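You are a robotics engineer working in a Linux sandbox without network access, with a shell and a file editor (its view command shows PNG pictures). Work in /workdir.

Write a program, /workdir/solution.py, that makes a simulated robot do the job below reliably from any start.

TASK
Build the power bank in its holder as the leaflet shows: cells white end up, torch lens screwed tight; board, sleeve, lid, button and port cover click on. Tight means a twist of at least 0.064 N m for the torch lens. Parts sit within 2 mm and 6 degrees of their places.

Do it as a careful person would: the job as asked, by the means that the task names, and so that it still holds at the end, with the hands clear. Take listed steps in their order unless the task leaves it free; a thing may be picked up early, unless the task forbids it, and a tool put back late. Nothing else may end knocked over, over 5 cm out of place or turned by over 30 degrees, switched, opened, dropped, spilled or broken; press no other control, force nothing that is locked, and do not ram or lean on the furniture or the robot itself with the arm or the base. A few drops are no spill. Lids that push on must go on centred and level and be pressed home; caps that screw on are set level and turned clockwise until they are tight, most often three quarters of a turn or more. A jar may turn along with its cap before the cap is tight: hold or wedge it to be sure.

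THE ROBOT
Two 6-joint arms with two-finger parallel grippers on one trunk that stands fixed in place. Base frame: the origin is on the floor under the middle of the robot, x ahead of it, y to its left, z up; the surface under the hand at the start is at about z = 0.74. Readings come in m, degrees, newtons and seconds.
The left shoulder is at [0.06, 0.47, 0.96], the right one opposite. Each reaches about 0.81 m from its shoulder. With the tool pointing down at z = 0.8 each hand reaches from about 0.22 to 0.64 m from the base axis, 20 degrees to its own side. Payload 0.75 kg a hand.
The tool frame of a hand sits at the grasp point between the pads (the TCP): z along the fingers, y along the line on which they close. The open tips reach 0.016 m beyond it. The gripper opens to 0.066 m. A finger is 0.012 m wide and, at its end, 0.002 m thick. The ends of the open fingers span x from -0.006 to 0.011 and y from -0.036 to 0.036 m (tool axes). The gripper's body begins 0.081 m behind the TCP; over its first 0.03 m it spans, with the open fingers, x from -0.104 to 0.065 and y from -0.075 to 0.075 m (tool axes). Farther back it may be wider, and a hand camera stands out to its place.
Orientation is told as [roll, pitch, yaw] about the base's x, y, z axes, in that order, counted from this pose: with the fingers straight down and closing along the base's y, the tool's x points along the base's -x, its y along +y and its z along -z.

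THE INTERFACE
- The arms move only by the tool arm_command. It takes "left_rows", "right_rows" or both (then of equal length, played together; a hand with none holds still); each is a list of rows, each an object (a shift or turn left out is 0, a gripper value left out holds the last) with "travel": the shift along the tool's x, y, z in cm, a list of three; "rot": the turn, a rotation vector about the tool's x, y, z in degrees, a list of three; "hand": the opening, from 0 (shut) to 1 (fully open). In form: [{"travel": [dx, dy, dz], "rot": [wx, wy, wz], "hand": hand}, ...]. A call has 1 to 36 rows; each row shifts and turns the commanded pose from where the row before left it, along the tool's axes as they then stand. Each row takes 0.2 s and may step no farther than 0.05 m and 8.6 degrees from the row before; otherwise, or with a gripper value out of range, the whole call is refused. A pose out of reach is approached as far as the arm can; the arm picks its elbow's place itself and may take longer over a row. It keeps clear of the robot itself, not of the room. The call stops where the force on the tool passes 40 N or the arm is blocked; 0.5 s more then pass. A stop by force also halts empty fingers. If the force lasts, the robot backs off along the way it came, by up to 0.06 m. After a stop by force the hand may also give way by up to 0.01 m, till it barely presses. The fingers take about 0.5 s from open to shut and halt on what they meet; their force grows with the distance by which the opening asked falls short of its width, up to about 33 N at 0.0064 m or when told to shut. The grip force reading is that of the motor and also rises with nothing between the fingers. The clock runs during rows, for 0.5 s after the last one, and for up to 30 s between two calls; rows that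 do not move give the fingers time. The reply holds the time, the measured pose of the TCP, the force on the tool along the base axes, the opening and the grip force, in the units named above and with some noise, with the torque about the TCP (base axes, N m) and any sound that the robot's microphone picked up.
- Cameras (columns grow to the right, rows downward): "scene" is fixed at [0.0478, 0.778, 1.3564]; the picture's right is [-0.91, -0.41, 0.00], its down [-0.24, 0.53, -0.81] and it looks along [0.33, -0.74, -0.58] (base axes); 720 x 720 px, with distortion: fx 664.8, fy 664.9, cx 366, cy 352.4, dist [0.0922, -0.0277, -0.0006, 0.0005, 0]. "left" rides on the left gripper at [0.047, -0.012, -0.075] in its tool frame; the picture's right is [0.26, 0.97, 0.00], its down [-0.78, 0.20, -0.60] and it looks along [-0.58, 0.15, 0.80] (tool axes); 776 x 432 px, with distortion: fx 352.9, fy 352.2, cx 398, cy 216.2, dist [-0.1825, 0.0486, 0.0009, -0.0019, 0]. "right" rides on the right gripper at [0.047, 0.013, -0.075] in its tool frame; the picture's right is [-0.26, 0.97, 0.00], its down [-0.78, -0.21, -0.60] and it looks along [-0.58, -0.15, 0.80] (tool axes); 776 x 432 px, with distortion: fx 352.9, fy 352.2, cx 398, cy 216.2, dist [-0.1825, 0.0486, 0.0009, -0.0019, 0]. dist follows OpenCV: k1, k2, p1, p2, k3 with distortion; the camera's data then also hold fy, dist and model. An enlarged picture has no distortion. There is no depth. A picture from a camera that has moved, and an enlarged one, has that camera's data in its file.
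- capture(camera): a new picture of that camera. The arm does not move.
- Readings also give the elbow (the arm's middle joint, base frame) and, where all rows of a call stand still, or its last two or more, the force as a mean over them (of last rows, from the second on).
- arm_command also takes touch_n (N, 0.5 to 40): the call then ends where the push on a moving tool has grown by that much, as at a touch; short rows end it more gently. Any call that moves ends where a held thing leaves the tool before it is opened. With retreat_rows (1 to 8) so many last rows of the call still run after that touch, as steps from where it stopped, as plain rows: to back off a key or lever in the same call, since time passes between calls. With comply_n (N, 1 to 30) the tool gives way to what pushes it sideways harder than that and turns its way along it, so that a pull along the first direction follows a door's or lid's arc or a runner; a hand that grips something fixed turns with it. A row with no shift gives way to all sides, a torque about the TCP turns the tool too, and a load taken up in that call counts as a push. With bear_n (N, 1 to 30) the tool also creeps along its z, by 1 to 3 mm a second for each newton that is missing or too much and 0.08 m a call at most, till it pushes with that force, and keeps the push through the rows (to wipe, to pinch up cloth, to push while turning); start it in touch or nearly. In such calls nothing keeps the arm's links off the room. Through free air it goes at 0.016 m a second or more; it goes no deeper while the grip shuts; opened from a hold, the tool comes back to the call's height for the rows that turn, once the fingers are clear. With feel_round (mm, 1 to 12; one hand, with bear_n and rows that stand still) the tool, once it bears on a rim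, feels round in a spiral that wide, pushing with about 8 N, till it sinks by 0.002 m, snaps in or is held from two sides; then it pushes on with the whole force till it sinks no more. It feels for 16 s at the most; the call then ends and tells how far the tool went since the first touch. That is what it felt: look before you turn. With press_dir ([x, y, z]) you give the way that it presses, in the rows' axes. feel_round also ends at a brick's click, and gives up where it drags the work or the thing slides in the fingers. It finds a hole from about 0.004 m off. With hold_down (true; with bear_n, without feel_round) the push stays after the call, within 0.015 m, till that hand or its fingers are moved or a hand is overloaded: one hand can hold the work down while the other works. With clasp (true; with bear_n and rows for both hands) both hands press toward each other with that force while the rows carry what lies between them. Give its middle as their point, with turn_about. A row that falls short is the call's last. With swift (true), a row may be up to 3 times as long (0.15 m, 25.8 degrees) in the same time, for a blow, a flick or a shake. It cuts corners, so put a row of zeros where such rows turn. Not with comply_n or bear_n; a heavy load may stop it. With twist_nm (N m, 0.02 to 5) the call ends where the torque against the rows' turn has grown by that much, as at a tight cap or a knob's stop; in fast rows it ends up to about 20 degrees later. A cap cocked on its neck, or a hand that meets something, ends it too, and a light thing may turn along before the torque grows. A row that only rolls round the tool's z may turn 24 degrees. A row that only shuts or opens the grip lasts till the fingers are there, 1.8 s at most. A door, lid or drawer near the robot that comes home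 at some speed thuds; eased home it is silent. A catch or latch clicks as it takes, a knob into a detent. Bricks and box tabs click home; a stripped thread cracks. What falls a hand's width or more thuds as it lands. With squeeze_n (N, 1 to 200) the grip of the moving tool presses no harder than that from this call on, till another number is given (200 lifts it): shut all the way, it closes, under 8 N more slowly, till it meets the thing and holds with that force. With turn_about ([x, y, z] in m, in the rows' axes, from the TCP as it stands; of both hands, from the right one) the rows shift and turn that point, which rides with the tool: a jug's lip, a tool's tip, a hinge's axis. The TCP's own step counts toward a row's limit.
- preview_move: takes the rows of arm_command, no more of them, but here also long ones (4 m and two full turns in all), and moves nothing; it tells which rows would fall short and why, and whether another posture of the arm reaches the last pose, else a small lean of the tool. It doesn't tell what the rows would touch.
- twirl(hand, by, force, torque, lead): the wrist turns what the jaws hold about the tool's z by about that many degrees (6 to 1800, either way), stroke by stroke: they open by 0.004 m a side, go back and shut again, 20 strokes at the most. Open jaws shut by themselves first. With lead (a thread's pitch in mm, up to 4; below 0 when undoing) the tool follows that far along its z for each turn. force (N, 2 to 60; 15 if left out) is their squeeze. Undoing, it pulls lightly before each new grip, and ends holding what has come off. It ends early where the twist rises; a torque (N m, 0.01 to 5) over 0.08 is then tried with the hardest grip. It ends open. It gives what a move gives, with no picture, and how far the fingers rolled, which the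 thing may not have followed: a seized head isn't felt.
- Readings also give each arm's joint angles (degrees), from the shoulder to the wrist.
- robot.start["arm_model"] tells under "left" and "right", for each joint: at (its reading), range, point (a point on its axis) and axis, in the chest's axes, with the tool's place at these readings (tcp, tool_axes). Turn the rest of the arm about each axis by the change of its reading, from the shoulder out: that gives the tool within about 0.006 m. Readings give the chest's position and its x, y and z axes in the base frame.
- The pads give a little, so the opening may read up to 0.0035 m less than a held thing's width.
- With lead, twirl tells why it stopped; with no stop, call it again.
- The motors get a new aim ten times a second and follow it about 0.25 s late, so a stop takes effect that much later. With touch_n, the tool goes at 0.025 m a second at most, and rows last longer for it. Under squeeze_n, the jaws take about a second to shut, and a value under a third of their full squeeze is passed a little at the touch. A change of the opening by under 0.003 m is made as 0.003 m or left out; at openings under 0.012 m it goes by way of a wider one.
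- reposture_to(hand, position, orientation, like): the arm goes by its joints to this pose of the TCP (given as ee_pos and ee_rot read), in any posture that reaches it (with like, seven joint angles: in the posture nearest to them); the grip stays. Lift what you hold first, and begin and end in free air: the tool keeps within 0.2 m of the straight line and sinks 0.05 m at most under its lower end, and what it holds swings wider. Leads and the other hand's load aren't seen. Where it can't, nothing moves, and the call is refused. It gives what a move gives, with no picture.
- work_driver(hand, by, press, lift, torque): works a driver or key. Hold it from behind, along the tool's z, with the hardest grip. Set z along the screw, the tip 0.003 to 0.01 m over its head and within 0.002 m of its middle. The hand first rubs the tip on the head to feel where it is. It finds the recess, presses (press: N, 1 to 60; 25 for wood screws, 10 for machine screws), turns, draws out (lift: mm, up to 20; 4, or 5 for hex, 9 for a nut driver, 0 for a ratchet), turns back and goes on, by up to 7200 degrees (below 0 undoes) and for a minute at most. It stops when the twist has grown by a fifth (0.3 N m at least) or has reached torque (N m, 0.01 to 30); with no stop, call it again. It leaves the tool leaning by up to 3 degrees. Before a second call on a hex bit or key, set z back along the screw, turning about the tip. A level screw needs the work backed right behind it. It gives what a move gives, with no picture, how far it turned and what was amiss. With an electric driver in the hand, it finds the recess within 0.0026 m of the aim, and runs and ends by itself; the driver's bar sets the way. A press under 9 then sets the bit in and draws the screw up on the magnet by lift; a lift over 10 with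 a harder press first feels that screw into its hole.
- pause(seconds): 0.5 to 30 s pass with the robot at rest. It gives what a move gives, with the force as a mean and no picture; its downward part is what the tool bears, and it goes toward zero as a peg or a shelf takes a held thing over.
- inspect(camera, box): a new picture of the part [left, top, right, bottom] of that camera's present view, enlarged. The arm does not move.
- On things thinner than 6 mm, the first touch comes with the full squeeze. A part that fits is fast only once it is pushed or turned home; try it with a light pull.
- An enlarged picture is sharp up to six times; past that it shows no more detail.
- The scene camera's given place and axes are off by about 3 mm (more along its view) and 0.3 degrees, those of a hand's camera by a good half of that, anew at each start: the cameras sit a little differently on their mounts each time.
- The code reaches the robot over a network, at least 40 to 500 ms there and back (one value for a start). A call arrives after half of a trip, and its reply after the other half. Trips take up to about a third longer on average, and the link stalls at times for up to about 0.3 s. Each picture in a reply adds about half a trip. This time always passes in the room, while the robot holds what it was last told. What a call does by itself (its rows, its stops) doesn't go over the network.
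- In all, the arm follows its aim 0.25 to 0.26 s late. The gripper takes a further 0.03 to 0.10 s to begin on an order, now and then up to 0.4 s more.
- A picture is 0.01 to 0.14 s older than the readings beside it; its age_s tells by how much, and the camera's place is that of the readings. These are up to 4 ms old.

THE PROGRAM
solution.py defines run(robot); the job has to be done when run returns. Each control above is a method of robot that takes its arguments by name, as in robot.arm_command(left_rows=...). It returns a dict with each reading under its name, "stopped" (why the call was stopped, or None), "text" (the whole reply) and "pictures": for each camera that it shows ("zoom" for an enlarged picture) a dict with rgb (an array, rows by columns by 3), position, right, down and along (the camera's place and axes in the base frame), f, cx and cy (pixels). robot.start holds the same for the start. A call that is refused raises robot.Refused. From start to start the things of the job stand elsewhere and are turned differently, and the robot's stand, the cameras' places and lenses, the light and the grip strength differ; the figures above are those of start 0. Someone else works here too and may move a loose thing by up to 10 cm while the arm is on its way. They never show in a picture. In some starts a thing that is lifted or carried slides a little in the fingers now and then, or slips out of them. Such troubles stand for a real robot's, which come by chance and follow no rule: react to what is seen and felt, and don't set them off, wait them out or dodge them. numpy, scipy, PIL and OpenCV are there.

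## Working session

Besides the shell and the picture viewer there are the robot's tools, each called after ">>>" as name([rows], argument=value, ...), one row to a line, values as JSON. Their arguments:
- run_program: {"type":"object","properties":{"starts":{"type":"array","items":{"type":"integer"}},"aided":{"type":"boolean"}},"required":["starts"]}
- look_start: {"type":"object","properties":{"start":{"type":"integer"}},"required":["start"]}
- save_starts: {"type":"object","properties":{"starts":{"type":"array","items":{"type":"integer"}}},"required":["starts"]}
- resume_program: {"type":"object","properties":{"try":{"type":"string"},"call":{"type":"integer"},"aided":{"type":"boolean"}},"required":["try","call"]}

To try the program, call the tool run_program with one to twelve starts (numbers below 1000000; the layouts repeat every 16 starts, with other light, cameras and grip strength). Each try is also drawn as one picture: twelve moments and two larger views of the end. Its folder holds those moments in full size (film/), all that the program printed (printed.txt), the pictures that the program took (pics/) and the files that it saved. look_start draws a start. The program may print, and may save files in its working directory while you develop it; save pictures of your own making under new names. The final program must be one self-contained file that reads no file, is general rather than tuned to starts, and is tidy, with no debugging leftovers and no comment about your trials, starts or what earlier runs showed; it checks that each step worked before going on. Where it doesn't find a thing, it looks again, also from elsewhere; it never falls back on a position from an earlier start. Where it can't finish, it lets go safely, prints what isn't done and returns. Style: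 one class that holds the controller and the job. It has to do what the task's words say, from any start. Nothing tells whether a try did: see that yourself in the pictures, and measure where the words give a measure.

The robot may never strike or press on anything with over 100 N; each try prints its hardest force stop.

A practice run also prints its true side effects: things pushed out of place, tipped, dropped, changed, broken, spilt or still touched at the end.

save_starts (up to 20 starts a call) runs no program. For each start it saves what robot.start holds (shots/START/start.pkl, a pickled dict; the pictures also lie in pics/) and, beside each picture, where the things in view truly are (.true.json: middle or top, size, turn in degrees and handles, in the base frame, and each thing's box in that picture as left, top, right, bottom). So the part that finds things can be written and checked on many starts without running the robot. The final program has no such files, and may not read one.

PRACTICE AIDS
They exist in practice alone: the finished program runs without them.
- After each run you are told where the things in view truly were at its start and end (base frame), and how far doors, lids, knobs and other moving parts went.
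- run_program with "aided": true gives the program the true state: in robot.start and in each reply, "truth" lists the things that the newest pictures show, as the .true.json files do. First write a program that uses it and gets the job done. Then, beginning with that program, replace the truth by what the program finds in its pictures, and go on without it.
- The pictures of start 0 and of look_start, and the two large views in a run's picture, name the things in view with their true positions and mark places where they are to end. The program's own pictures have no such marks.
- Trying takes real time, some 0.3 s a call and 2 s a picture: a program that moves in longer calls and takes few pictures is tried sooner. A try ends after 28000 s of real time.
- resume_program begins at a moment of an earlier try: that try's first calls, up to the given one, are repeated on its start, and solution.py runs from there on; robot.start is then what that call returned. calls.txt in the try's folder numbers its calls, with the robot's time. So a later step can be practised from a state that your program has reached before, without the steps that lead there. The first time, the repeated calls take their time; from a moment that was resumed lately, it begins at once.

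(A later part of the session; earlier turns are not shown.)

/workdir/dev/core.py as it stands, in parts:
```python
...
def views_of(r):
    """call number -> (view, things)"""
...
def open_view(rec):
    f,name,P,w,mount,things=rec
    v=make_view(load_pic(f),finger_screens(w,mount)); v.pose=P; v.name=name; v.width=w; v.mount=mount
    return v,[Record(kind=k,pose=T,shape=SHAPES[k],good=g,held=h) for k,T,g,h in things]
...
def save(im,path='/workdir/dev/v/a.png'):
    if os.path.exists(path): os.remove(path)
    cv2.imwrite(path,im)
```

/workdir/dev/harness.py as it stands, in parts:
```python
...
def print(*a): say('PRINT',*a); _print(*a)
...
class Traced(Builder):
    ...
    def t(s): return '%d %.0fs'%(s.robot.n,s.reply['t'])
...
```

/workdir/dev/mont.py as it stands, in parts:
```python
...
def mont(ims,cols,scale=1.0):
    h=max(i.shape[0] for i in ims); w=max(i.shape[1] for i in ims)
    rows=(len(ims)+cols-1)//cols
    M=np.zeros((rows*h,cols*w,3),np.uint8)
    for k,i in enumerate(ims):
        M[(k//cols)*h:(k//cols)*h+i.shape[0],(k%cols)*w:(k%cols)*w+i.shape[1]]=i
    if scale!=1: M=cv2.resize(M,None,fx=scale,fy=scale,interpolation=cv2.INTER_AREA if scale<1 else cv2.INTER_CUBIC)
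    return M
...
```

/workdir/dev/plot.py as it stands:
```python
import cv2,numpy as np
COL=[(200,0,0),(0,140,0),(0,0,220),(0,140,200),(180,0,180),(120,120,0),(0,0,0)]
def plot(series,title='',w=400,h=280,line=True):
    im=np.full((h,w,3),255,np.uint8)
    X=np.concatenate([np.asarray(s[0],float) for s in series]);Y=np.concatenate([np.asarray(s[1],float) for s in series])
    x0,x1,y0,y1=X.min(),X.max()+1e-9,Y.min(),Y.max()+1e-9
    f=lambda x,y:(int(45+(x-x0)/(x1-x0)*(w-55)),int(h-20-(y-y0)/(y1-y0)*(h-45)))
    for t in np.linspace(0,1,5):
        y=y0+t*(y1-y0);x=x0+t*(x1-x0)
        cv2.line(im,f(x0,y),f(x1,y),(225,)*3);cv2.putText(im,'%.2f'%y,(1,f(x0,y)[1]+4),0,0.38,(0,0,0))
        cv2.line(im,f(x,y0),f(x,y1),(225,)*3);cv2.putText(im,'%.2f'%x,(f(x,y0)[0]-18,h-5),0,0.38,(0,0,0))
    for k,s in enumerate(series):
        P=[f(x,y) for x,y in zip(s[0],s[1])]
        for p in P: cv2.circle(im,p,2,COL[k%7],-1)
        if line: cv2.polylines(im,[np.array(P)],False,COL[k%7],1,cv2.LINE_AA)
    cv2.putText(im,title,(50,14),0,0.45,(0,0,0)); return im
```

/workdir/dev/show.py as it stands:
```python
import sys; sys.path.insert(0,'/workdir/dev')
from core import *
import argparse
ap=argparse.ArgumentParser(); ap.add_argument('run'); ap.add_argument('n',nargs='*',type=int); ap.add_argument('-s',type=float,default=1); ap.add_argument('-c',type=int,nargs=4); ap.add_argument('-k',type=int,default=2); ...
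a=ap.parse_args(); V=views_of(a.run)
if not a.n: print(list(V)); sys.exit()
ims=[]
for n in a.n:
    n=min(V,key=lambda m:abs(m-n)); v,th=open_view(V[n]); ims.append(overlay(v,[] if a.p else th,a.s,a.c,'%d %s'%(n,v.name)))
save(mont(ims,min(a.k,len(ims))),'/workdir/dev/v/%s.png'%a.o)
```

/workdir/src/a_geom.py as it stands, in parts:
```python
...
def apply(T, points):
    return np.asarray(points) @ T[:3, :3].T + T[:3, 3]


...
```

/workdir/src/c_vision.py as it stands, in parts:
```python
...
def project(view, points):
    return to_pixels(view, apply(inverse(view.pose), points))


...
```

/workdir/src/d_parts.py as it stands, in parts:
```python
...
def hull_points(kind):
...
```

```bash
cd /workdir; sed -n '2,200p' runs/027_start32/log.txt | cut -c1-260
```

```text
48 50s PLAN sleeve [534.7 -288.7 739.7 -0.2 -0.0 12.9] right relay [337.1 40.0 740.0 0.0 0.0 0.0] cost 8.1 lean 8 at [0.0 0.0 75.9] cpu 1.1
50 86s look r sleeve:371/0.87/7 
52 88s look r sleeve:374/0.84/3 
53 90s steer [-0.8 -0.6 -0.5 -0.0 0.0 -0.0]
54 92s attach sleeve width 50.7 32.9
56 93s look r sleeve:334/0.99/1 hand[-0.3 0.7 0.0 -0.2 -0.2 0.1]
58 100s look r sleeve:330/0.93/0 hand[-0.2 0.6 -0.1 -0.1 -0.0 0.0]
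60 102s look r sleeve:326/1.00/0 hand[-0.0 0.5 -0.1 -0.1 -0.0 0.0]
62 104s look r sleeve:322/1.00/0 hand[-0.0 0.5 -0.1 -0.1 -0.0 0.0]
    f 63 [-0.4 -1.0 -0.0 -0.1 -0.0 -179.8] F [-4.3 -6.8 6.7]
    f 64 [-1.2 -2.3 -5.3 -0.5 0.2 -179.8] F [-2.2 -3.3 -0.2]
66 109s look r sleeve:379/0.78/1 
66 109s REL sleeve [0.3 -0.7 0.4 -0.0 0.1 0.3] sd [0.1 0.1 0.3 0.1 0.1 0.0]
66 109s PLAN sleeve [337.4 39.3 740.4 -0.0 0.1 0.3] left direct cost 0.5 lean -8 at [0.0 0.0 75.9] cpu 0.9
70 129s look l red:260/1.00/16 sleeve:242/0.99/5 
72 135s look l sleeve:337/0.83/2 
74 137s look l sleeve:353/0.84/1 
76 141s steer [0.3 1.7 -0.2 0.4 0.1 -0.0] [0.7 -1.4 1.5 -0.2 0.1 -0.1]
77 143s attach sleeve width 50.7 32.7
79 144s look l sleeve:314/0.96/0 hand[-0.4 0.4 -0.1 0.1 -0.1 0.1]
81 151s look l sleeve:304/0.98/0 hand[-0.6 0.3 -0.1 0.1 -0.0 0.1]
83 152s look l sleeve:303/0.98/0 hand[-0.5 0.3 -0.1 0.1 0.0 0.1]
    f 84 [-2.1 -1.6 59.3 -0.6 0.6 -0.2] F [-3.8 2.8 -1.4]
    f 85 [-0.6 0.9 51.5 0.1 0.1 0.1] F [4.9 -3.8 -1.6]
    f 86 [-0.9 -0.1 44.0 0.0 0.1 0.2] F [1.2 -0.6 0.1]
    f 87 [-2.2 -2.2 34.0 -0.6 0.7 0.2] F [-2.3 2.6 -0.5]
    f 88 [-0.4 0.4 29.7 0.0 0.1 0.3] F [0.2 -1.0 0.0]
    f 89 [-0.6 0.7 22.8 0.1 0.1 0.4] F [-0.7 0.3 -0.2]
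    f 90 [0.1 0.3 27.6 -0.2 0.1 -0.3] F [-0.7 1.0 -1.7]
91 162s look l sleeve:303/0.99/0 hand[-0.3 0.3 -0.2 0.1 0.0 0.1]
    f 92 [-1.4 -0.9 16.5 -0.3 0.4 -0.1] F [-0.6 1.5 -0.3]
    f 93 [-1.3 -1.2 8.3 -0.1 0.2 0.1] F [0.5 -0.8 -0.8]
    f 94 [-1.5 -1.1 8.3 -0.1 0.2 -0.0] F [-0.1 -0.9 -2.0]
95 166s look l sleeve:304/0.88/0 hand[-0.4 0.3 -0.2 -0.0 -0.0 0.1]
    f 96 [2.8 2.6 10.9 0.5 -0.5 -0.0] F [-3.9 3.3 11.7]
    f 97 [1.3 1.5 11.1 0.6 -0.5 0.0] F [-2.3 1.4 9.8]
    f 98 [0.4 0.7 11.1 0.5 -0.6 0.2] F [-2.0 2.4 10.1]
    f 99 [0.7 1.2 11.0 0.5 -0.6 0.3] F [0.7 0.4 14.7]
    f 100 [0.4 1.1 11.1 0.5 -0.6 0.2] F [-2.1 2.0 9.9]
    f 101 [-0.1 0.5 11.1 0.5 -0.6 0.2] F [-2.0 1.7 11.5]
    f 102 [-0.1 -0.1 11.3 1.0 -0.9 0.1] F [4.8 -5.9 11.8]
    f 103 [-4.9 -2.0 7.3 1.0 -0.8 0.8] F [5.2 -2.4 15.2]
    f 104 [-4.5 -2.0 7.5 1.7 -1.2 0.7] F [9.1 -7.2 26.7]
    f 105 [-4.3 -1.0 7.1 2.5 -1.5 0.6] F [12.6 -10.1 32.7]
    f 106 [-4.2 -1.4 7.7 3.2 -1.8 0.5] F [5.0 -5.1 1.9]
    f 107 [-6.5 -1.3 8.9 0.3 0.2 0.2] F [-3.5 3.7 0.4]
108 185s look l sleeve:302/0.83/2 hand[1.6 0.1 -1.5 1.2 1.5 -0.1]
    f 109 [-1.9 -2.3 7.1 0.1 0.0 -0.1] F [-4.9 4.1 8.8]
    f 110 [-1.8 -1.8 7.2 0.1 -0.1 -0.1] F [-2.7 2.9 7.0]
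    f 111 [-1.7 -0.8 2.7 0.2 0.1 -0.0] F [0.0 0.9 2.2]
    f 112 [-1.9 -0.9 2.6 -0.0 0.2 0.0] F [-1.4 2.2 3.0]
    f 113 [-1.5 -0.6 2.6 0.1 0.1 0.2] F [-0.7 1.5 5.3]
    f 114 [-1.9 -0.2 3.0 0.1 0.2 0.1] F [-2.3 2.8 4.5]
    f 115 [-1.9 0.3 9.2 -0.1 0.4 -0.3] F [2.2 -2.5 -2.0]
116 197s look l sleeve:307/0.89/6 hand[-0.2 0.1 -1.5 1.4 1.7 -0.1]
    f 117 [0.0 2.4 6.8 0.4 -0.1 -0.1] F [-2.6 3.3 8.0]
    f 118 [-0.4 1.9 6.9 0.3 0.1 0.0] F [-3.3 3.7 8.8]
    f 119 [0.1 -0.0 6.5 0.3 0.1 -0.3] F [-2.5 2.3 6.9]
    f 120 [-2.5 -1.6 2.2 -0.0 0.6 -0.3] F [1.7 -1.2 11.1]
   ! 121 ['heard: snap']
    f 121 [-3.7 -1.3 0.9 0.1 0.6 -0.1] F [2.0 -1.4 17.2]
    f 122 [-3.9 -1.2 1.1 0.1 0.6 -0.1] F [-0.5 1.3 1.6]
    f 123 [-3.9 -1.2 1.2 0.1 0.6 -0.1] F [0.6 0.3 -0.7]
125 209s look l sleeve:334/0.93/2 
125 209s REL sleeve [-1.8 1.8 0.5 0.8 0.1 -0.1] sd [0.1 0.2 0.2 0.2 0.0 0.0]
125 209s FIN sleeve True [-1.8 1.8 0.5 0.8 0.1 -0.1]
125 209s PLAN lid [419.6 -218.3 739.9 -0.4 -0.1 77.6] right direct cost 6.1 lean 40 at [15.0 0.0 12.2] cpu 0.3
129 229s look r  
132 239s look r lid:234/1.00/3 
134 241s look r lid:233/1.00/3 
136 242s look r lid:177/1.00/5 
137 244s steer [1.1 0.9 0.1 0.0 -0.2 0.3]
138 246s attach lid width 50.7 32.9
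140 247s look r lid:128/1.00/1 hand[-0.7 0.5 0.2 -0.2 0.2 -0.3]
143 258s look r lid:128/0.91/0 hand[-0.7 0.5 0.4 -0.2 0.3 -0.3]
145 259s look r lid:128/0.90/0 hand[-0.8 0.4 0.2 -0.1 0.5 -0.4]
    f 146 [0.5 -1.4 1.0 0.1 -0.2 0.1] F [-2.9 -2.3 2.4]
    f 147 [0.0 -1.0 1.2 -0.1 -0.2 0.1] F [-4.0 -3.1 2.6]
    f 148 [0.1 -0.3 1.1 -0.1 -0.2 0.1] F [-1.2 -0.9 1.0]
    f 149 [0.4 -0.4 0.4 0.0 -0.5 0.1] F [-1.8 -0.7 11.3]
   ! 150 ['heard: snap']
    f 150 [0.2 -1.1 -0.8 0.3 -0.7 0.1] F [1.5 2.6 19.3]
    f 151 [0.8 -1.4 -0.2 0.4 -0.5 0.1] F [0.4 0.6 1.1]
    f 152 [1.3 -1.3 -0.3 0.3 -0.6 0.2] F [0.2 0.2 -0.3]
154 272s look r lid:212/1.00/0 
154 272s REL lid [-2.5 0.7 -0.4 -0.1 -0.0 2.8] sd [0.1 0.0 0.1 0.2 0.3 0.0]
154 272s FIN lid True [-2.5 0.7 -0.4 -0.1 -0.0 2.8]
154 272s PLAN lens [426.0 411.5 739.4 -0.3 0.4 9.0] left direct cost 0.6 lean 0 at [0.0 0.0 8.2] cpu 0.5
158 291s look l sleeve:75/0.71/31 
160 297s look l lens:72/0.96/4 
162 299s look l lens:72/0.96/1 
164 300s look l lens:72/0.92/0 
166 304s steer [-2.1 -0.7 -2.4 -0.1 0.5 0.1] [-1.0 -0.5 -0.5 -0.0 0.2 -0.4]
167 306s attach lens width 26.1 32.6
169 307s look l lens:56/0.84/1 hand[1.1 0.2 -0.5 -0.3 -0.5 0.0]
171 313s look l sleeve?:56/0.41/9 lens:56/0.79/0 hand[1.1 0.2 -0.7 -0.3 -0.9 -0.0]
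173 315s look l sleeve?:55/0.53/11 lens:56/0.86/0 hand[1.1 0.2 -0.7 -0.2 -0.6 -0.0]
181 327s look l sleeve?:74/0.53/16 lid:88/0.73/17 lens:56/0.82/0 hand[1.4 0.1 -1.0 0.1 0.3 -0.0]
    f 184 [0.4 -0.2 6.7 0.4 -0.2 -59.8] F [1.6 0.0 -0.2] M [0.01, -0.04, 0.01] w 0.0363 0.1
188 348s look l sleeve?:131/0.29/27 lens:68/0.59/4 
194 359s steer [1.9 2.9 -1.2 -0.0 0.5 0.3] [2.8 0.6 2.0 -0.2 -0.3 0.3] [1.9 0.7 0.4 -0.1 -0.0 0.2] [1.3 1.5 0.9 -0.1 -0.1 0.2] [-0.0 1.6 -1.0 0.1 0.3 0.2] [2.3 0.0 1.6 -0.3 -0.4 -0.0]
195 361s attach lens width 26.9 7.3
200 375s look l lens:72/0.96/11 
203 381s steer [0.9 1.2 -0.5 0.1 -0.1 0.1] [-0.3 1.0 -1.6 0.3 0.3 0.0] [-0.2 -0.2 -0.4 0.1 0.0 0.1]
204 383s attach lens width 26.1 8.8
    f 205 [0.0 0.1 4.7 0.2 -0.2 -119.5] F [2.1 -1.8 -1.4] M [0.02, 0.12, 0.03] w 0.0261 9.3
    f 206 [-0.3 0.3 5.0 0.3 -0.1 -119.8] F [2.4 -1.3 -0.7] M [-0.01, 0.04, 0.03] w 0.0363 0.1
209 397s look l lens:72/0.90/1 
210 400s steer [0.1 -0.8 1.4 -0.3 -0.3 -0.1]
211 401s attach lens width 26.1 7.0
    f 212 [-0.2 -0.0 1.1 -0.1 0.1 -119.4] F [3.4 -3.9 -0.3] M [0.03, 0.07, 0.01] w 0.0261 7.0
    f 213 [0.3 0.5 1.4 0.2 -0.2 -119.9] F [3.6 -3.4 -0.9] M [0.02, 0.07, 0.03] w 0.0363 0.1
216 415s look l lens:72/0.92/1 
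217 418s steer [0.0 0.3 -0.7 0.2 0.2 -0.1]
218 419s attach lens width 26.1 6.2
    f 219 [-0.5 0.6 2.1 0.1 0.1 -119.4] F [2.6 -2.5 0.1] M [0.06, 0.06, 0.02] w 0.0261 6.9
    f 220 [-0.2 0.3 2.4 0.0 -0.0 -119.9] F [1.7 -1.6 -0.9] M [0.01, -0.05, 0.0] w 0.0363 0.1
223 434s look l lens:72/0.93/0 
224 436s steer [0.3 0.1 -0.6 0.2 0.2 -0.0]
225 438s attach lens width 26.1 5.8
    f 226 [-0.5 0.1 1.3 0.2 -0.0 -119.5] F [2.4 -2.5 0.0] M [0.09, 0.15, 0.03] w 0.0261 6.4
    f 227 [-0.1 -0.1 1.5 0.2 -0.1 -119.8] F [0.9 -0.9 -0.3] M [-0.03, -0.07, 0.01] w 0.0363 0.0
230 452s look l lens:72/0.94/0 
231 454s steer [0.3 0.0 0.2 0.0 0.2 0.1]
232 456s attach lens width 26.5 5.1
    f 233 [-0.7 -0.0 1.0 -0.0 0.2 -99.5] F [3.2 -2.5 -0.7] M [0.05, 0.11, 0.04] w 0.0265 5.1
    f 234 [-0.4 -0.4 1.3 -0.1 0.1 -99.9] F [0.2 -0.5 -1.7] M [-0.07, -0.08, -0.03] w 0.0363 0.1
237 469s look l lens:72/0.97/0 
238 471s steer [0.8 -0.6 1.3 -0.4 -0.3 -0.2]
239 473s attach lens width 26.9 8.1
    f 240 [-0.0 -0.2 -1.0 -0.1 0.2 -119.5] F [3.9 -4.2 -2.0] M [0.02, 0.03, 0.03] w 0.0265 6.8
    f 241 [0.6 0.6 -0.3 0.1 0.0 -119.9] F [4.4 -2.8 -1.5] M [0.07, 0.07, 0.05] w 0.0363 0.0
244 487s look l lens:72/0.96/0 
246 491s steer [-1.6 0.3 -1.9 0.1 0.3 -0.2] [-0.4 -0.9 0.5 -0.1 0.0 -0.2]
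247 493s attach lens width 26.1 6.3
   ! 248 ['stopped in row 5 (left hand): the torque grew by the amount asked; the commanded pose is now the measured one']
    f 248 [0.1 0.7 0.8 0.1 -0.0 -18.3] F [0.7 0.8 1.5] M [0.05, 0.05, -0.05] w 0.0261 6.2
    f 249 [-0.6 -0.3 -0.2 -0.1 0.1 -17.4] F [-2.2 0.7 0.2] M [-0.08, -0.07, 0.0] w 0.0363 0.1
252 500s look l lens:72/0.93/0 
258 511s steer [-3.7 2.9 -10.8 1.1 1.0 -0.7] [-3.8 2.7 -9.2 0.9 0.8 -0.6] [-1.3 0.2 -5.8 0.3 0.3 -0.5] [-1.7 -0.2 -6.4 0.3 0.4 -0.5] [-1.9 -0.6 -5.9 0.1 0.3 -0.5] [-1.0 -1.2 -5.6 -0.0 0.1 -0.5]
259 513s attach lens width 26.5 6.5
   ! 260 ['stopped in row 4 (left hand): the held thing left the tool; the commanded pose is now the measured one']
PRINT Trying again: the lens left the fingers.
263 520s look l sleeve?:152/0.35/32 
265 522s look l sleeve?:149/0.39/31 
267 525s look l  
269 528s look l  
271 530s look l  
273 532s look l  
275 533s look l  
277 535s look l  
279 536s look l  
281 539s look l  
283 541s look l  
285 542s look l lid:224/0.85/17 
287 544s look l  
289 546s look l sleeve?:142/0.53/0 
292 554s look r  
294 556s look r  
296 557s look r  
298 559s look r sleeve:39/1.00/16 
300 560s look r  
302 562s look r  
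304 565s look r  
306 566s look r sleeve?:102/0.46/3 
308 568s look r  
310 569s look r  
312 571s look r  
312 571s SURVEY deep[348 190] blue[338 -59] red[426 -57] holder[476  99] shallow[ 319 -336] rack[517 343] sleeve[476  99] lid[476  99] board[514 -55] cell[354 297] cell[345 423] cell[377 129] cell[548 150] cell[534 415] cell[535 379] cell[537 307] cell[536 343
315 580s look l  
317 582s look l sleeve?:106/0.50/1 
319 584s look l sleeve?:58/0.47/0 lid?:63/0.49/0 
321 586s look l sleeve?:132/0.52/1 
323 588s look l sleeve?:92/0.11/0 
325 590s look l  
327 592s look l  
329 594s look l  
331 596s look l  
333 598s look l  
335 600s look l  
338 611s look r  
340 612s look r  
342 614s look r  
344 616s look r  
346 617s look r  
348 618s look r  
350 621s look r  
352 623s look r sleeve?:184/0.53/0 
354 625s look r  
356 627s look r  
358 629s look r  
358 629s SURVEY deep[348 190] blue[338 -59] red[426 -57] holder[476  99] shallow[ 320 -336] rack[517 343] sleeve[476  99] lid[476 100] board[514 -55] cell[354 298] cell[345 423] cell[377 129] cell[548 150] cell[534 415] cell[535 379] cell[537 307] cell[536 343
Traceback (most recent call last):
  File "solution.py", line 1639, in install
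    self.screw(carry) if kind == "lens" else self.fasten(carry)
    ~~~~~~~~~~^^^^^^^
  File "solution.py", line 1693, in screw
    stopped = bool(path) and self.follow(arm, path, twist_nm=TWIST, squeeze_n=SCREW_SQUEEZE)
                             ~~~~~~~~~~~^^^^^^^^^^^^^^^^^^^^^^^^^^^^^^^^^^^^^^^^^^^^^^^^^^^^
```

```bash
cd /workdir; cat > dev/lg.sh <<'E'
#!/bin/bash
# lg.sh RUN FROM_PATTERN [lines]
sed -n "/$2/,\$p" runs/$1/log.txt | grep -v "look [lr]  *$" | cut -c1-${4:-190} | head -${3:-70}
E
chmod +x dev/lg.sh; python3 dev/show.py runs/027_start32 83 95 108 116 -s 1 -k 2; for s in 33 34; do echo == $s; dev/lg.sh 027_start$s "PLAN sleeve.*direct" 75; done
```

```text
== 33
67 132s PLAN sleeve [388.8 -199.6 740.6 -0.3 0.0 120.3] left direct cost 6.3 lean 48 at [30.0 0.0 74.7] cpu 0.4
71 150s look l sleeve:32/1.00/1 
74 164s look l sleeve:490/0.81/3 
76 166s look l sleeve:422/0.78/5 
77 169s steer [-0.4 -1.0 1.7 -0.3 0.0 -0.1]
78 171s attach sleeve width 50.5 33.2
80 173s look l sleeve:327/0.96/0 hand[1.1 -0.3 -0.5 0.2 0.0 0.1]
83 187s look l sleeve:328/0.92/0 hand[1.0 -0.4 -0.5 0.2 0.0 0.1]
    f 84 [-2.8 -0.3 68.9 -0.1 0.5 -179.9] F [0.0 0.5 -0.7]
85 189s look l sleeve:328/0.90/0 hand[1.0 -0.4 -0.5 0.2 0.0 0.1]
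    f 86 [-2.8 -1.6 58.4 -0.5 0.7 179.9] F [-1.0 0.4 -0.5]
    f 87 [-2.2 0.2 49.0 -0.0 0.5 179.9] F [0.9 -0.2 1.0]
    f 88 [-2.4 -0.5 40.1 -0.0 0.5 179.8] F [0.6 -0.7 0.2]
    f 89 [-2.9 -1.5 30.2 -0.3 0.7 179.7] F [-0.8 0.9 0.5]
    f 90 [-2.2 -0.9 23.2 -0.1 0.6 179.6] F [-0.3 -0.5 0.1]
    f 91 [-2.5 -0.4 24.6 -0.1 0.6 180.0] F [2.2 -1.1 -3.0]
92 200s look l holder?:279/0.55/0 sleeve:364/0.83/5 hand[1.1 -0.3 -0.2 -0.2 -0.3 0.1]
    f 93 [-3.3 -0.0 15.0 -0.2 0.6 179.9] F [-2.0 0.9 -0.4]
    f 94 [-2.4 -1.2 6.7 -0.4 0.4 179.9] F [-2.1 2.2 1.8]
    f 95 [-2.1 -1.0 7.0 -0.3 0.4 179.9] F [0.5 0.3 -2.9]
96 206s look l sleeve:327/0.87/4 hand[0.9 -0.4 -0.5 0.3 0.1 0.1]
    f 97 [-0.0 -0.7 1.9 0.1 0.2 179.9] F [0.1 -1.0 1.2]
    f 98 [-0.3 -0.8 1.5 -0.0 0.2 179.9] F [-2.7 -0.3 4.0]
    f 99 [0.0 -0.4 1.7 0.1 0.1 -180.0] F [-0.1 0.6 1.1]
    f 100 [0.4 -0.2 1.5 -0.0 0.1 179.9] F [-0.2 0.2 1.2]
    f 101 [-0.2 0.1 0.7 0.3 0.2 179.7] F [1.6 0.0 12.2]
   ! 102 ['heard: snap']
    f 102 [-1.3 -0.5 -0.7 0.3 0.6 179.5] F [4.2 -4.7 17.4]
    f 103 [-1.2 -0.7 -0.3 0.3 0.8 179.5] F [0.6 -1.5 0.7]
    f 104 [-2.0 -0.8 -0.9 0.4 1.0 179.4] F [-0.6 -1.0 0.0]
106 222s look l sleeve:399/0.86/4 
106 222s REL sleeve [2.1 -1.0 0.4 -0.3 -1.7 0.1] sd [0.1 0.2 0.2 0.1 0.1 0.1]
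106 222s FIN sleeve True [2.1 -1.0 0.4 -0.3 -1.7 0.1]
106 222s PLAN lid [492.8 -222.6 739.9 -0.2 -0.1 -89.7] right relay [348.2 40.0 740.0 0.0 0.0 15.0] cost 9.2 lean 8 at [0.0 0.0 12.4] cpu 0.8
110 242s look r lid:195/1.00/8 
112 244s look r lid:190/0.98/4 
114 246s look r lid:186/0.99/0 
115 249s steer [-0.9 0.5 1.0 0.0 0.1 0.2]
116 251s attach lid width 50.7 32.9
118 252s look r lid:156/0.97/0 hand[-0.2 0.5 -0.5 0.1 0.1 0.3]
120 258s look r lid:157/0.76/0 hand[-0.1 0.4 -0.6 -0.0 0.1 0.3]
122 261s look r lid:155/0.80/0 hand[-0.1 0.4 -0.6 -0.0 0.1 0.3]
124 264s look r lid:155/0.84/0 hand[-0.1 0.4 -0.5 -0.0 0.1 0.3]
    f 125 [1.5 0.7 -0.1 0.2 -0.1 -0.2] F [-3.2 -3.6 7.4]
    f 126 [1.0 1.2 -0.1 0.3 0.0 -0.2] F [0.5 -0.4 -0.8]
128 271s look r lid:189/0.85/1 
128 271s REL lid [-0.0 0.7 -0.1 -0.2 -0.1 -0.2] sd [0.1 0.1 0.2 0.3 0.2 0.1]
128 271s PLAN lid [348.0 40.7 739.9 -0.1 -0.1 14.8] left direct cost 1.3 lean 16 at [0.0 0.0 12.3] cpu 0.3
133 296s look l lid:262/0.76/3 
136 307s look l lid:221/0.78/1 
138 310s look l lid:198/0.83/2 
140 312s look l lid:184/0.83/1 
141 315s steer [-0.9 0.5 0.3 0.1 0.0 0.1]
142 316s attach lid width 50.7 33.4
144 318s look l lid:152/0.79/0 hand[-0.2 0.2 -0.2 -0.0 0.0 -0.0]
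147 330s look l lid:153/0.98/0 hand[-0.1 0.2 -0.1 0.1 0.1 -0.1]
149 332s look l lid:153/0.97/0 hand[-0.1 0.2 -0.2 0.2 0.1 -0.1]
    f 150 [-0.0 0.8 1.3 0.1 0.1 -0.1] F [-1.8 1.0 3.6]
    f 151 [-0.1 0.3 1.4 -0.0 -0.0 -0.1] F [0.1 1.2 2.9]
    f 152 [-0.1 0.5 0.8 0.1 -0.0 -0.1] F [3.1 -1.3 14.7]
   ! 153 ['heard: snap']
    f 153 [0.2 0.5 0.1 0.2 0.1 -0.1] F [3.3 -3.1 19.0]
    f 154 [0.4 0.3 0.7 0.2 0.2 -0.1] F [-2.4 2.2 -2.1]
    f 155 [0.3 0.8 1.1 0.3 0.2 -0.1] F [-2.5 1.9 0.2]
157 344s look l lid:194/0.98/0 
157 344s REL lid [-0.1 0.3 0.3 0.1 -0.1 -0.1] sd [0.1 0.1 0.2 0.2 0.3 0.0]
157 344s FIN lid True [-0.1 0.3 0.3 0.1 -0.1 -0.1]
157 344s PLAN lens [352.5 349.7 739.4 -0.2 0.1 -1.2] left direct cost 0.9 lean -8 at [0.0 0.0 8.4] cpu 0.4
161 359s look l lens:72/0.97/0 
163 362s look l lens:72/0.94/1 
165 364s look l lens:72/0.94/0 
168 371s steer [-1.8 1.0 -0.4 0.0 0.4 -0.1] [-0.9 0.3 -1.4 0.1 0.1 0.2] [-1.3 -0.5 0.5 -0.0 0.1 -0.4]
169 372s attach lens width 26.2 33.0
171 374s look l lens:57/0.77/1 hand[0.9 -0.4 -0.8 -0.1 -0.5 0.0]
173 382s look l lid?:65/0.32/3 lens:57/0.74/0 hand[0.7 -0.5 -0.5 0.3 -0.8 -0.0]
== 34
48 62s PLAN sleeve [551.3 -277.8 740.1 -0.1 -0.2 92.1] right direct cost 3.0 lean 40 at [0.0 0.0 75.2] cpu 0.6
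52 107s look r sleeve:482/0.90/5 
54 109s look r sleeve:435/0.84/1 
56 114s steer [-1.7 1.7 -0.8 0.2 0.4 -0.3] [-1.2 0.7 0.5 0.0 0.1 0.2]
57 115s attach sleeve width 50.5 32.5
59 117s look r sleeve:360/1.00/1 hand[-1.0 -0.5 -0.2 -0.2 0.2 0.1]
61 124s look r sleeve:360/0.97/0 hand[-0.9 -0.5 -0.3 -0.2 0.2 0.1]
63 126s look r sleeve:360/1.00/0 hand[-0.9 -0.5 -0.3 -0.2 0.2 0.1]
    f 64 [2.1 -1.4 58.5 -0.4 -0.8 -179.9] F [-2.5 -2.7 -1.0]
    f 65 [1.0 0.2 54.2 0.1 -0.2 -179.9] F [1.1 1.5 -0.6]
    f 66 [2.5 -1.4 43.8 -0.4 -0.7 -179.6] F [-0.7 -0.9 0.3]
    f 67 [2.6 -1.8 32.1 -0.4 -0.7 -179.6] F [-1.1 -2.4 -0.5]
    f 68 [1.7 -0.5 22.9 -0.1 -0.4 -179.9] F [-0.6 -0.9 -0.1]
    f 69 [1.6 -0.6 25.4 -0.2 -0.5 -180.0] F [3.8 3.2 -3.7]
70 137s look r sleeve:360/0.95/0 hand[-0.9 -0.5 -0.3 -0.2 0.2 0.1]
    f 71 [2.1 -1.0 14.8 -0.2 -0.4 -180.0] F [-1.9 -1.3 1.0]
    f 72 [2.4 -0.9 5.8 -0.2 -0.5 -179.9] F [0.9 0.1 -0.1]
    f 73 [0.9 -0.5 8.2 -0.2 -0.2 -179.9] F [3.5 2.7 -2.0]
74 142s look r sleeve:361/0.99/0 hand[-0.9 -0.4 -0.3 -0.2 0.2 0.1]
    f 75 [0.8 2.1 4.1 0.0 0.1 179.9] F [0.2 -0.1 2.6]
    f 76 [0.5 1.4 4.0 0.0 0.1 179.7] F [-2.9 -5.0 4.7]
    f 77 [0.5 0.2 4.3 -0.1 -0.0 179.9] F [-0.6 -2.2 2.4]
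    f 78 [0.7 0.4 4.1 -0.1 0.1 -179.9] F [-3.0 -4.4 4.0]
    f 79 [0.6 0.6 4.2 -0.1 -0.0 -179.9] F [0.0 -3.1 3.2]
    f 80 [0.0 0.4 4.0 -0.1 0.1 180.0] F [-0.9 -1.9 2.8]
    f 81 [0.9 0.9 3.4 0.1 -0.0 -179.9] F [0.8 0.7 10.1]
    f 82 [2.6 1.2 0.4 0.1 -0.3 -179.9] F [3.0 3.3 17.2]
    f 83 [2.6 2.0 -0.0 0.5 -0.4 -179.9] F [5.8 7.1 26.6]
    f 84 [3.9 2.9 -3.3 1.0 -0.9 -179.9] F [6.4 9.6 29.5]
    f 85 [3.8 2.3 -2.5 1.1 -0.9 -179.9] F [1.5 0.6 3.2]
    f 86 [2.6 0.9 7.4 0.1 -0.5 -179.7] F [0.6 -0.1 -2.9]
87 164s look r sleeve:363/0.61/3 hand[-1.3 -2.1 -0.3 -0.1 -0.3 -0.6]
    f 88 [0.5 -2.4 -0.3 -0.2 -0.3 -179.9] F [-1.5 -3.5 1.8]
    f 89 [0.4 -2.3 -0.6 -0.5 -0.5 -179.9] F [-1.6 -1.0 1.4]
    f 90 [-0.9 -1.6 1.5 -0.2 -0.2 -179.7] F [0.7 0.5 -1.0]
    f 91 [0.2 -1.4 -0.5 -0.3 -0.5 -179.8] F [-2.3 -1.9 1.7]
    f 92 [1.0 -1.5 -0.7 -0.3 -0.4 180.0] F [-2.9 -1.9 1.5]
    f 93 [1.3 -1.1 -0.9 -0.3 -0.5 -180.0] F [-3.1 -3.3 2.3]
    f 94 [1.7 -2.6 2.3 -0.6 -0.8 -179.6] F [0.1 1.9 -4.0]
95 179s look r sleeve:384/0.61/2 hand[-0.5 -2.3 1.2 -0.1 0.2 -0.9]
    f 96 [1.1 -0.9 -1.5 -0.3 -0.6 -179.9] F [-1.4 -1.9 1.2]
    f 97 [0.0 0.0 -0.1 -0.3 -0.5 -179.9] F [-1.5 -1.1 2.0]
    f 98 [-0.6 0.2 -0.6 0.2 -1.0 -179.1] F [-4.3 -4.9 11.3]
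    f 99 [0.0 -0.1 -3.0 0.4 -1.7 -178.8] F [-5.9 -5.7 18.7]
    f 100 [0.7 -0.0 -3.3 0.6 -2.3 -178.6] F [-2.2 -2.3 27.3]
    f 101 [1.5 -1.0 -4.6 1.3 -3.3 -178.2] F [-3.7 -0.7 30.5]
    f 102 [-0.2 0.4 -1.2 1.3 -3.3 -178.2] F [-4.9 -4.5 -0.4]
    f 103 [-0.3 2.4 8.5 0.1 -0.4 179.9] F [5.9 5.9 -2.3]
104 192s look r sleeve?:387/0.48/8 hand[-0.5 -2.3 1.2 -0.1 0.2 -0.9]
    f 105 [-0.1 2.6 3.2 0.1 -0.3 179.9] F [-4.1 -4.1 3.9]
    f 106 [-0.9 2.9 2.8 0.1 -0.2 179.9] F [-0.8 -1.5 3.9]
    f 107 [-0.5 2.2 3.3 -0.0 -0.3 179.9] F [0.3 -0.4 4.0]
    f 108 [-0.1 1.2 2.8 -0.1 -0.3 180.0] F [-1.0 -1.3 3.0]
    f 109 [-1.1 1.0 2.8 -0.1 -0.2 179.8] F [-0.5 -0.9 2.9]
    f 110 [-0.6 1.1 2.3 -0.0 -0.3 179.9] F [-1.7 -2.1 3.6]
    f 111 [0.3 -1.4 6.9 -0.6 -0.4 179.9] F [3.8 3.7 -3.4]
112 207s look r sleeve:389/0.56/1 hand[0.5 -3.5 1.4 1.4 1.0 -0.7]
    f 113 [-0.2 -1.2 1.6 -0.3 -0.4 180.0] F [-4.9 -5.6 3.0]
    f 114 [-0.2 -1.2 1.7 -0.3 -0.4 -179.8] F [-2.0 -3.5 1.9]
    f 115 [-0.2 -0.7 1.6 -0.1 -0.4 179.8] F [-3.0 -3.4 2.1]
    f 116 [-0.1 -1.4 1.6 -0.4 -0.4 -179.9] F [-4.6 -5.4 1.5]
    f 117 [-0.1 0.3 1.7 -0.1 -0.4 179.7] F [0.0 -0.8 0.9]
    f 118 [0.5 0.4 1.2 0.1 -0.8 179.9] F [-1.7 -3.0 10.5]
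    f 119 [1.1 1.0 1.1 0.6 -1.2 -179.9] F [-2.5 -1.7 20.4]
    f 120 [1.4 0.7 0.5 1.3 -1.8 -179.5] F [-0.2 -0.4 26.9]
    f 121 [2.8 -0.3 -1.8 2.3 -2.8 -178.6] F [2.8 6.7 29.6]
    f 122 [3.1 -0.8 0.3 2.3 -3.0 -178.4] F [-2.8 -2.9 -2.0]
    f 123 [0.1 0.9 9.0 -0.0 -0.4 -180.0] F [4.9 5.6 -2.8]
124 227s look r sleeve:328/0.60/14 hand[0.9 -4.4 0.2 2.6 2.1 -0.2]
    f 125 [-0.5 -1.2 2.7 -0.5 -0.2 179.9] F [-3.7 -3.7 3.6]
    f 126 [-0.8 0.1 3.0 -0.4 -0.3 179.9] F [-2.4 -2.0 3.9]
    f 127 [-0.8 0.4 3.1 -0.3 -0.4 -179.9] F [-3.9 -5.5 2.4]
    f 128 [-0.8 0.5 3.0 -0.2 -0.3 180.0] F [-0.3 -2.4 2.4]
    f 129 [-0.7 -1.4 2.6 -0.4 -0.2 -179.9] F [0.3 1.2 2.7]
    f 130 [-0.7 -1.6 2.5 -0.3 -0.3 -180.0] F [-4.0 -4.9 3.1]
```

View /workdir/dev/v/a.png

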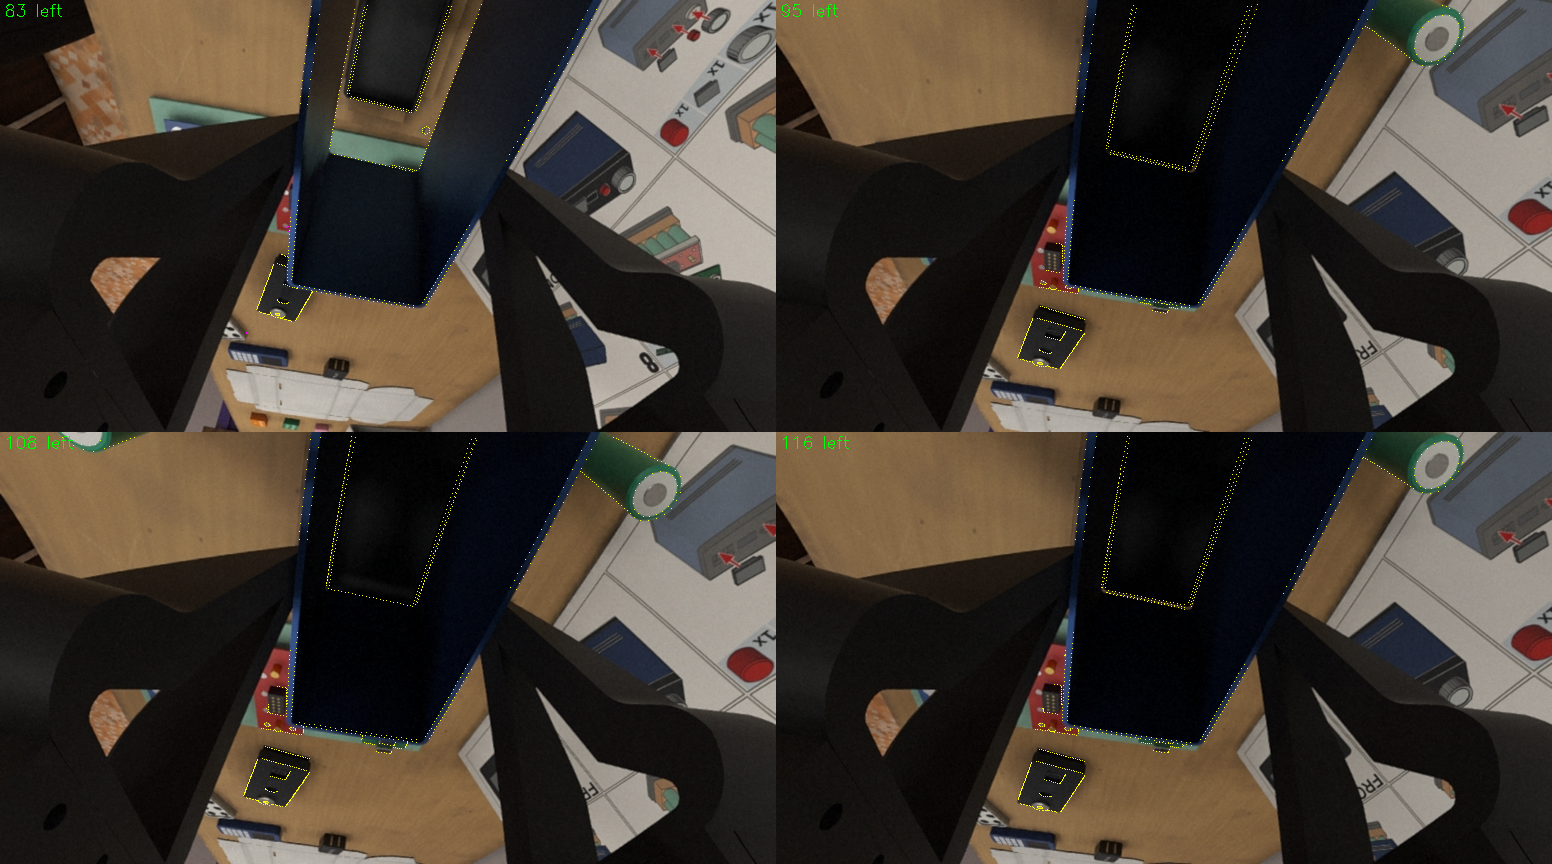

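```bash
cd /workdir; python3 - <<'E'
import sys; sys.path.insert(0,'dev')
from core import *
V=views_of('runs/027_start34'); print(list(V)[:60])
ims=[]
for run,n in (('runs/027_start34',50),('runs/027_start32',68),('runs/027_start33',69),('runs/027_start36',72)):
    V=views_of(run); n=min(V,key=lambda m:abs(m-n)); v,th=open_view(V[n])
    h=[t for t in th if t.kind=='holder'][0]
    px=project(v,apply(h.pose,hull_points('holder'))); lo=np.maximum(px.min(0)-10,0).astype(int); hi=np.minimum(px.max(0)+10,v.size).astype(int)
    im=v.rgb[lo[1]:hi[1],lo[0]:hi[0]]; im=(255*(im/255.)**0.6).astype(np.uint8); s=min(760/im.shape[1],500/im.shape[0])
    im=cv2.resize(im,None,fx=s,fy=s,interpolation=cv2.INTER_CUBIC); c=np.zeros((500,760,3),np.uint8); c[:im.shape[0],:im.shape[1]]=im[:500,:760]; ims.append(c)
save(mont(ims,2),'dev/v/a.png')
E
```

```text
[5, 7, 9, 11, 13, 15, 17, 19, 21, 23, 25, 28, 30, 32, 34, 36, 38, 40, 42, 44, 46, 48, 50, 52, 54, 59, 61, 63, 70, 74, 87, 95, 104, 112, 124, 132, 143, 145, 149, 151, 153, 155, 157, 159, 161, 163, 165, 167, 169, 171, 173, 175, 178, 180, 182, 184, 186, 188, 190, 192]
```

View /workdir/dev/v/a.png

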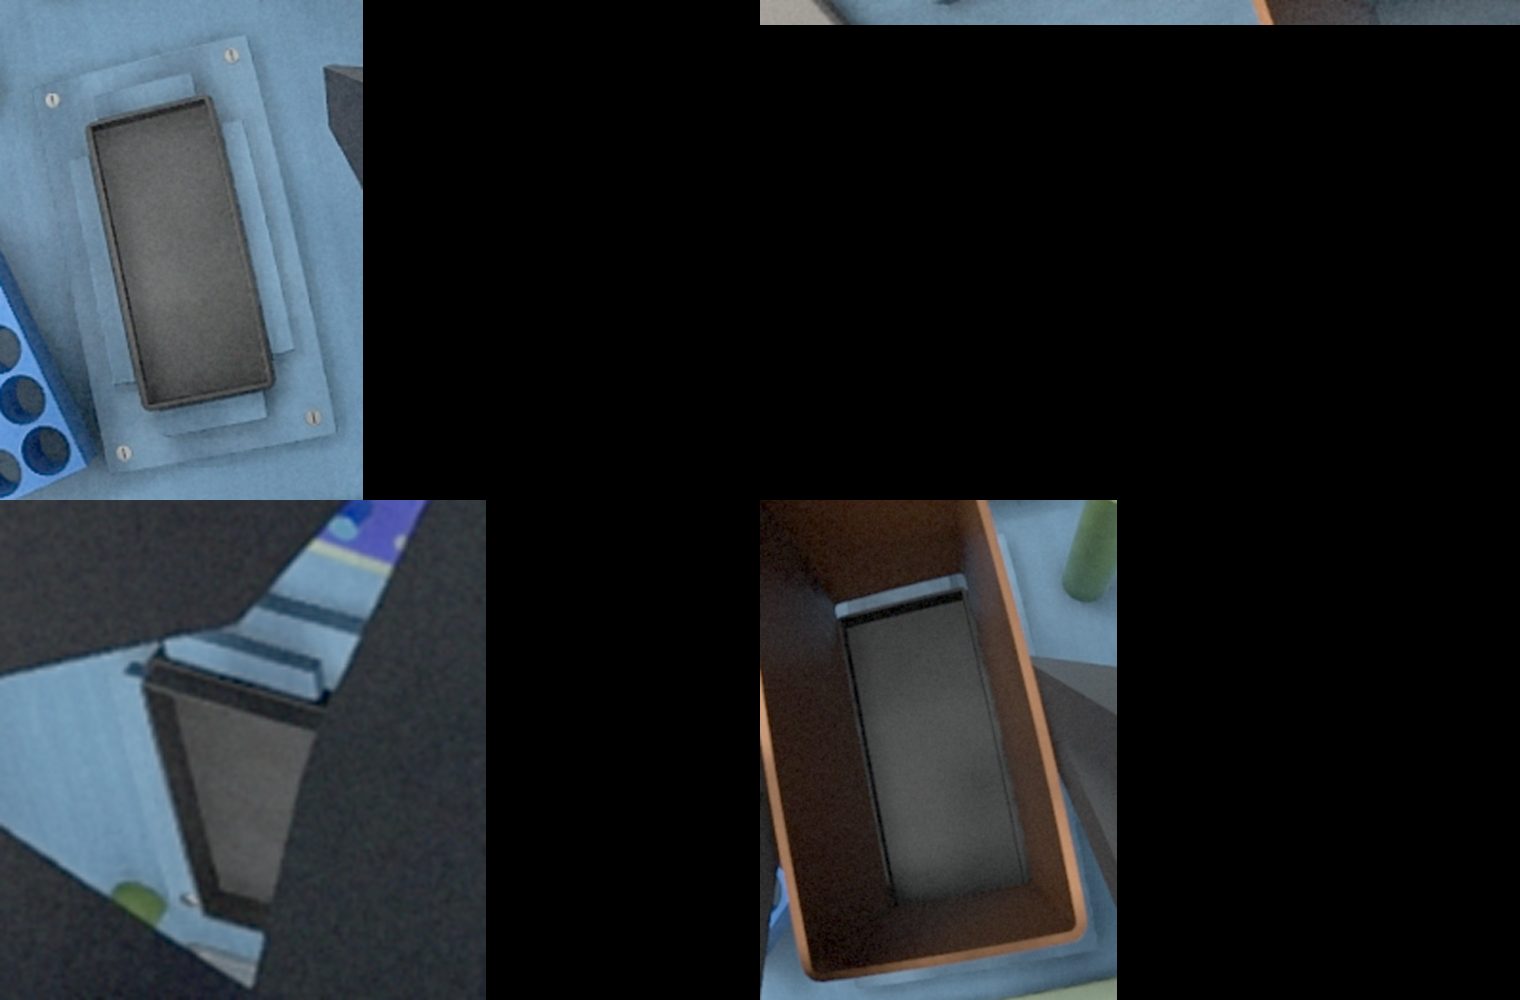

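```bash
cd /workdir; cat dev/k12.py | head -40; sed -n 1,60p dev/core.py | cut -c1-200
```

```text
import sys; sys.path.insert(0,'/workdir/dev')
from core import *
from plot import plot
def calls(d):
    tape=loadall(d+'/tape.pkl'); st=tape[0][3]; b=Builder(Record(start=st)); aim={}; out=[]; last=st
    for n,name,kw,r in tape[1:]:
        if name=='reposture_to': h=kw['hand']; aim[h]=read_pose({h+'_ee_pos':kw['position'],h+'_ee_rot':kw['orientation']},h)
        if name=='arm_command':
            h='left' if 'left_rows' in kw else 'right'; sh=b.arms[HANDS.index(h)].shoulder; qs=[joints_for(sh,aim[h])]
            for row in kw[h+'_rows']:
                aim[h]=aim[h]@pose(rotation(np.array(row.get('rot',[0,0,0]))*DEG),np.array(row.get('travel',[0,0,0]))/100); qs.append(joints_for(sh,aim[h]))
            out.append(Record(n=n,h=h,sh=sh,qs=np.array(qs),q0=joints_for(sh,read_pose(last,h)),q=joints_for(sh,read_pose(r,h)),r=r,kw=kw))
            if r['stopped']: aim[h]=read_pose(r,h)
        if name!='capture': last=r
    return out
def is_tap(c): return len(c.qs)==7 and np.abs(c.qs[1:,[0,2,3,4,5]]-c.qs[-1,[0,2,3,4,5]]).max()<0.05*DEG and c.qs[-1,1]-c.qs[1,1]>DEG
if __name__=='__main__':
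  rows=[]
  for d in sys.argv[1:]:
    C=calls(d); seq=[]
    for a,c in zip(C,C[1:]):
        if is_tap(c) and is_tap(a) and c.n==a.n+1 and abs(c.r[c.h+'_ft_force'][2])<2.5 and abs(a.r[c.h+'_ft_force'][2])<2.5:
            rows.append(np.r_[(c.qs[-1]-a.qs[-1]),(c.q-a.q),c.q-c.qs[-1]-looseness(c.sh,c.q)[0],a.q-a.qs[-1]-looseness(c.sh,c.q)[0],c.q[2]]/DEG)
  R=np.array(rows); print(len(R)); print('mean e',R[:,12:18].mean(0),'sd e',R[:,12:18].std(0),'sd diff/1.41',(R[:,12:18]-R[:,18:24]).std(0)/1.41); print(np.corrcoef((R[:,12:18]-R[:,18:24]).T))
  ims=[plot([(R[:,j],R[:,6+j])],'j%d dq vs daim'%j,w=440,h=330,line=False) for j in range(6)]
  ims+=[plot([(R[:,12+a],R[:,12+b])],'e%d vs e%d'%(b,a),w=440,h=330,line=False) for a,b in((2,1),(2,4))]+[plot([(R[:,24],R[:,14])],'e2 vs q2',w=440,h=330,line=False)]
  save(mont(ims,3))
import glob,os,sys,json,pickle
for _f in ['src/a_geom.py','src/b_shapes.py','dev/shapes2.py','src/c_vision.py','src/d_parts.py']+sorted(glob.glob('/workdir/src/e_*.py')):
    _p=os.path.join('/workdir',_f); exec(compile(open(_p).read(),_p,'exec'))
open('/tmp/main_all.py','w').write(open('/workdir/src/f_main.py').read()+open('/workdir/src/g_job.py').read())
exec(compile(open('/tmp/main_all.py').read(),'/tmp/main_all.py','exec'))
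sys.path.insert(0,'/workdir/dev')
from mont import mont
np.set_printoptions(suppress=True,precision=2,linewidth=200)
U6=np.r_[[1000]*3,[1/DEG]*3]
def fmt(v): return '['+' '.join('%.1f'%x for x in v)+']'
def fp(T): return fmt(np.r_[T[:3,3]*1000,rotation_vector(T[:3,:3]@rot_z(-yaw_of(T)))[:2]/DEG,yaw_of(T)/DEG])
def loadall(path):
    out=[]
    with open(path,'rb') as f:
        while True:
            try: out.append(pickle.load(f))
            except EOFError: return out
def rundir(r):
    c=sorted(glob.glob('/workdir/runs/%03d_*'%int(r))) if str(r).isdigit() else [r]
    return c[0]
def load_pic(png):
    p=json.load(open(png[:-4]+'.json')); p['rgb']=cv2.imread(png)[:,:,::-1].copy(); return p
def views_of(r):
    """call number -> (view, things)"""
    d=rundir(r); tape=loadall(d+'/tape.pkl'); shots=[t for t in tape if t[1] in('capture','inspect')]
    pngs=[p for p in sorted(glob.glob(d+'/pics/*.png'),key=lambda p:int(os.path.basename(p).split('_')[0])) if not os.path.basename(p).startswith('000')]
    pngs=pngs[len(pngs)-len(shots):] if len(pngs)>=len(shots) else pngs
    file={t[0]:p for t,p in zip(shots,pngs)}
    out={}
    for n,name,P,w,mount,things in loadall(d+'/views.pkl'):
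        if n in file: out[n]=(file[n],name,P,w,mount,things)
    return out
def open_view(rec):
    f,name,P,w,mount,things=rec
    v=make_view(load_pic(f),finger_screens(w,mount)); v.pose=P; v.name=name; v.width=w; v.mount=mount
    return v,[Record(kind=k,pose=T,shape=SHAPES[k],good=g,held=h) for k,T,g,h in things]
def overlay(v,things,scale=2,crop=None,label=''):
    im=np.clip(v.rgb,0,255).astype(np.uint8)[:,:,::-1]
    x0,y0,x1,y1=crop or (0,0,*v.size)
    im=cv2.resize(im[y0:y1,x0:x1],None,fx=scale,fy=scale,interpolation=cv2.INTER_CUBIC)
    for t in things:
        e=outline(v,t,[s for o in things if o is not t for s in placed_solids(o)])
        if e is None: continue
        col=(0,255,255) if getattr(t,'good',True) else (255,0,255)
        for p in ((e.pixels-(x0,y0)+0.5)*scale-0.5): cv2.circle(im,(int(round(p[0])),int(round(p[1]))),0 if scale<1.5 else 1,col,-1)
    cv2.putText(im,label,(4,16),0,0.55,(0,255,0),1)
    return im
def save(im,path='/workdir/dev/v/a.png'):
    if os.path.exists(path): os.remove(path)
    cv2.imwrite(path,im)
```

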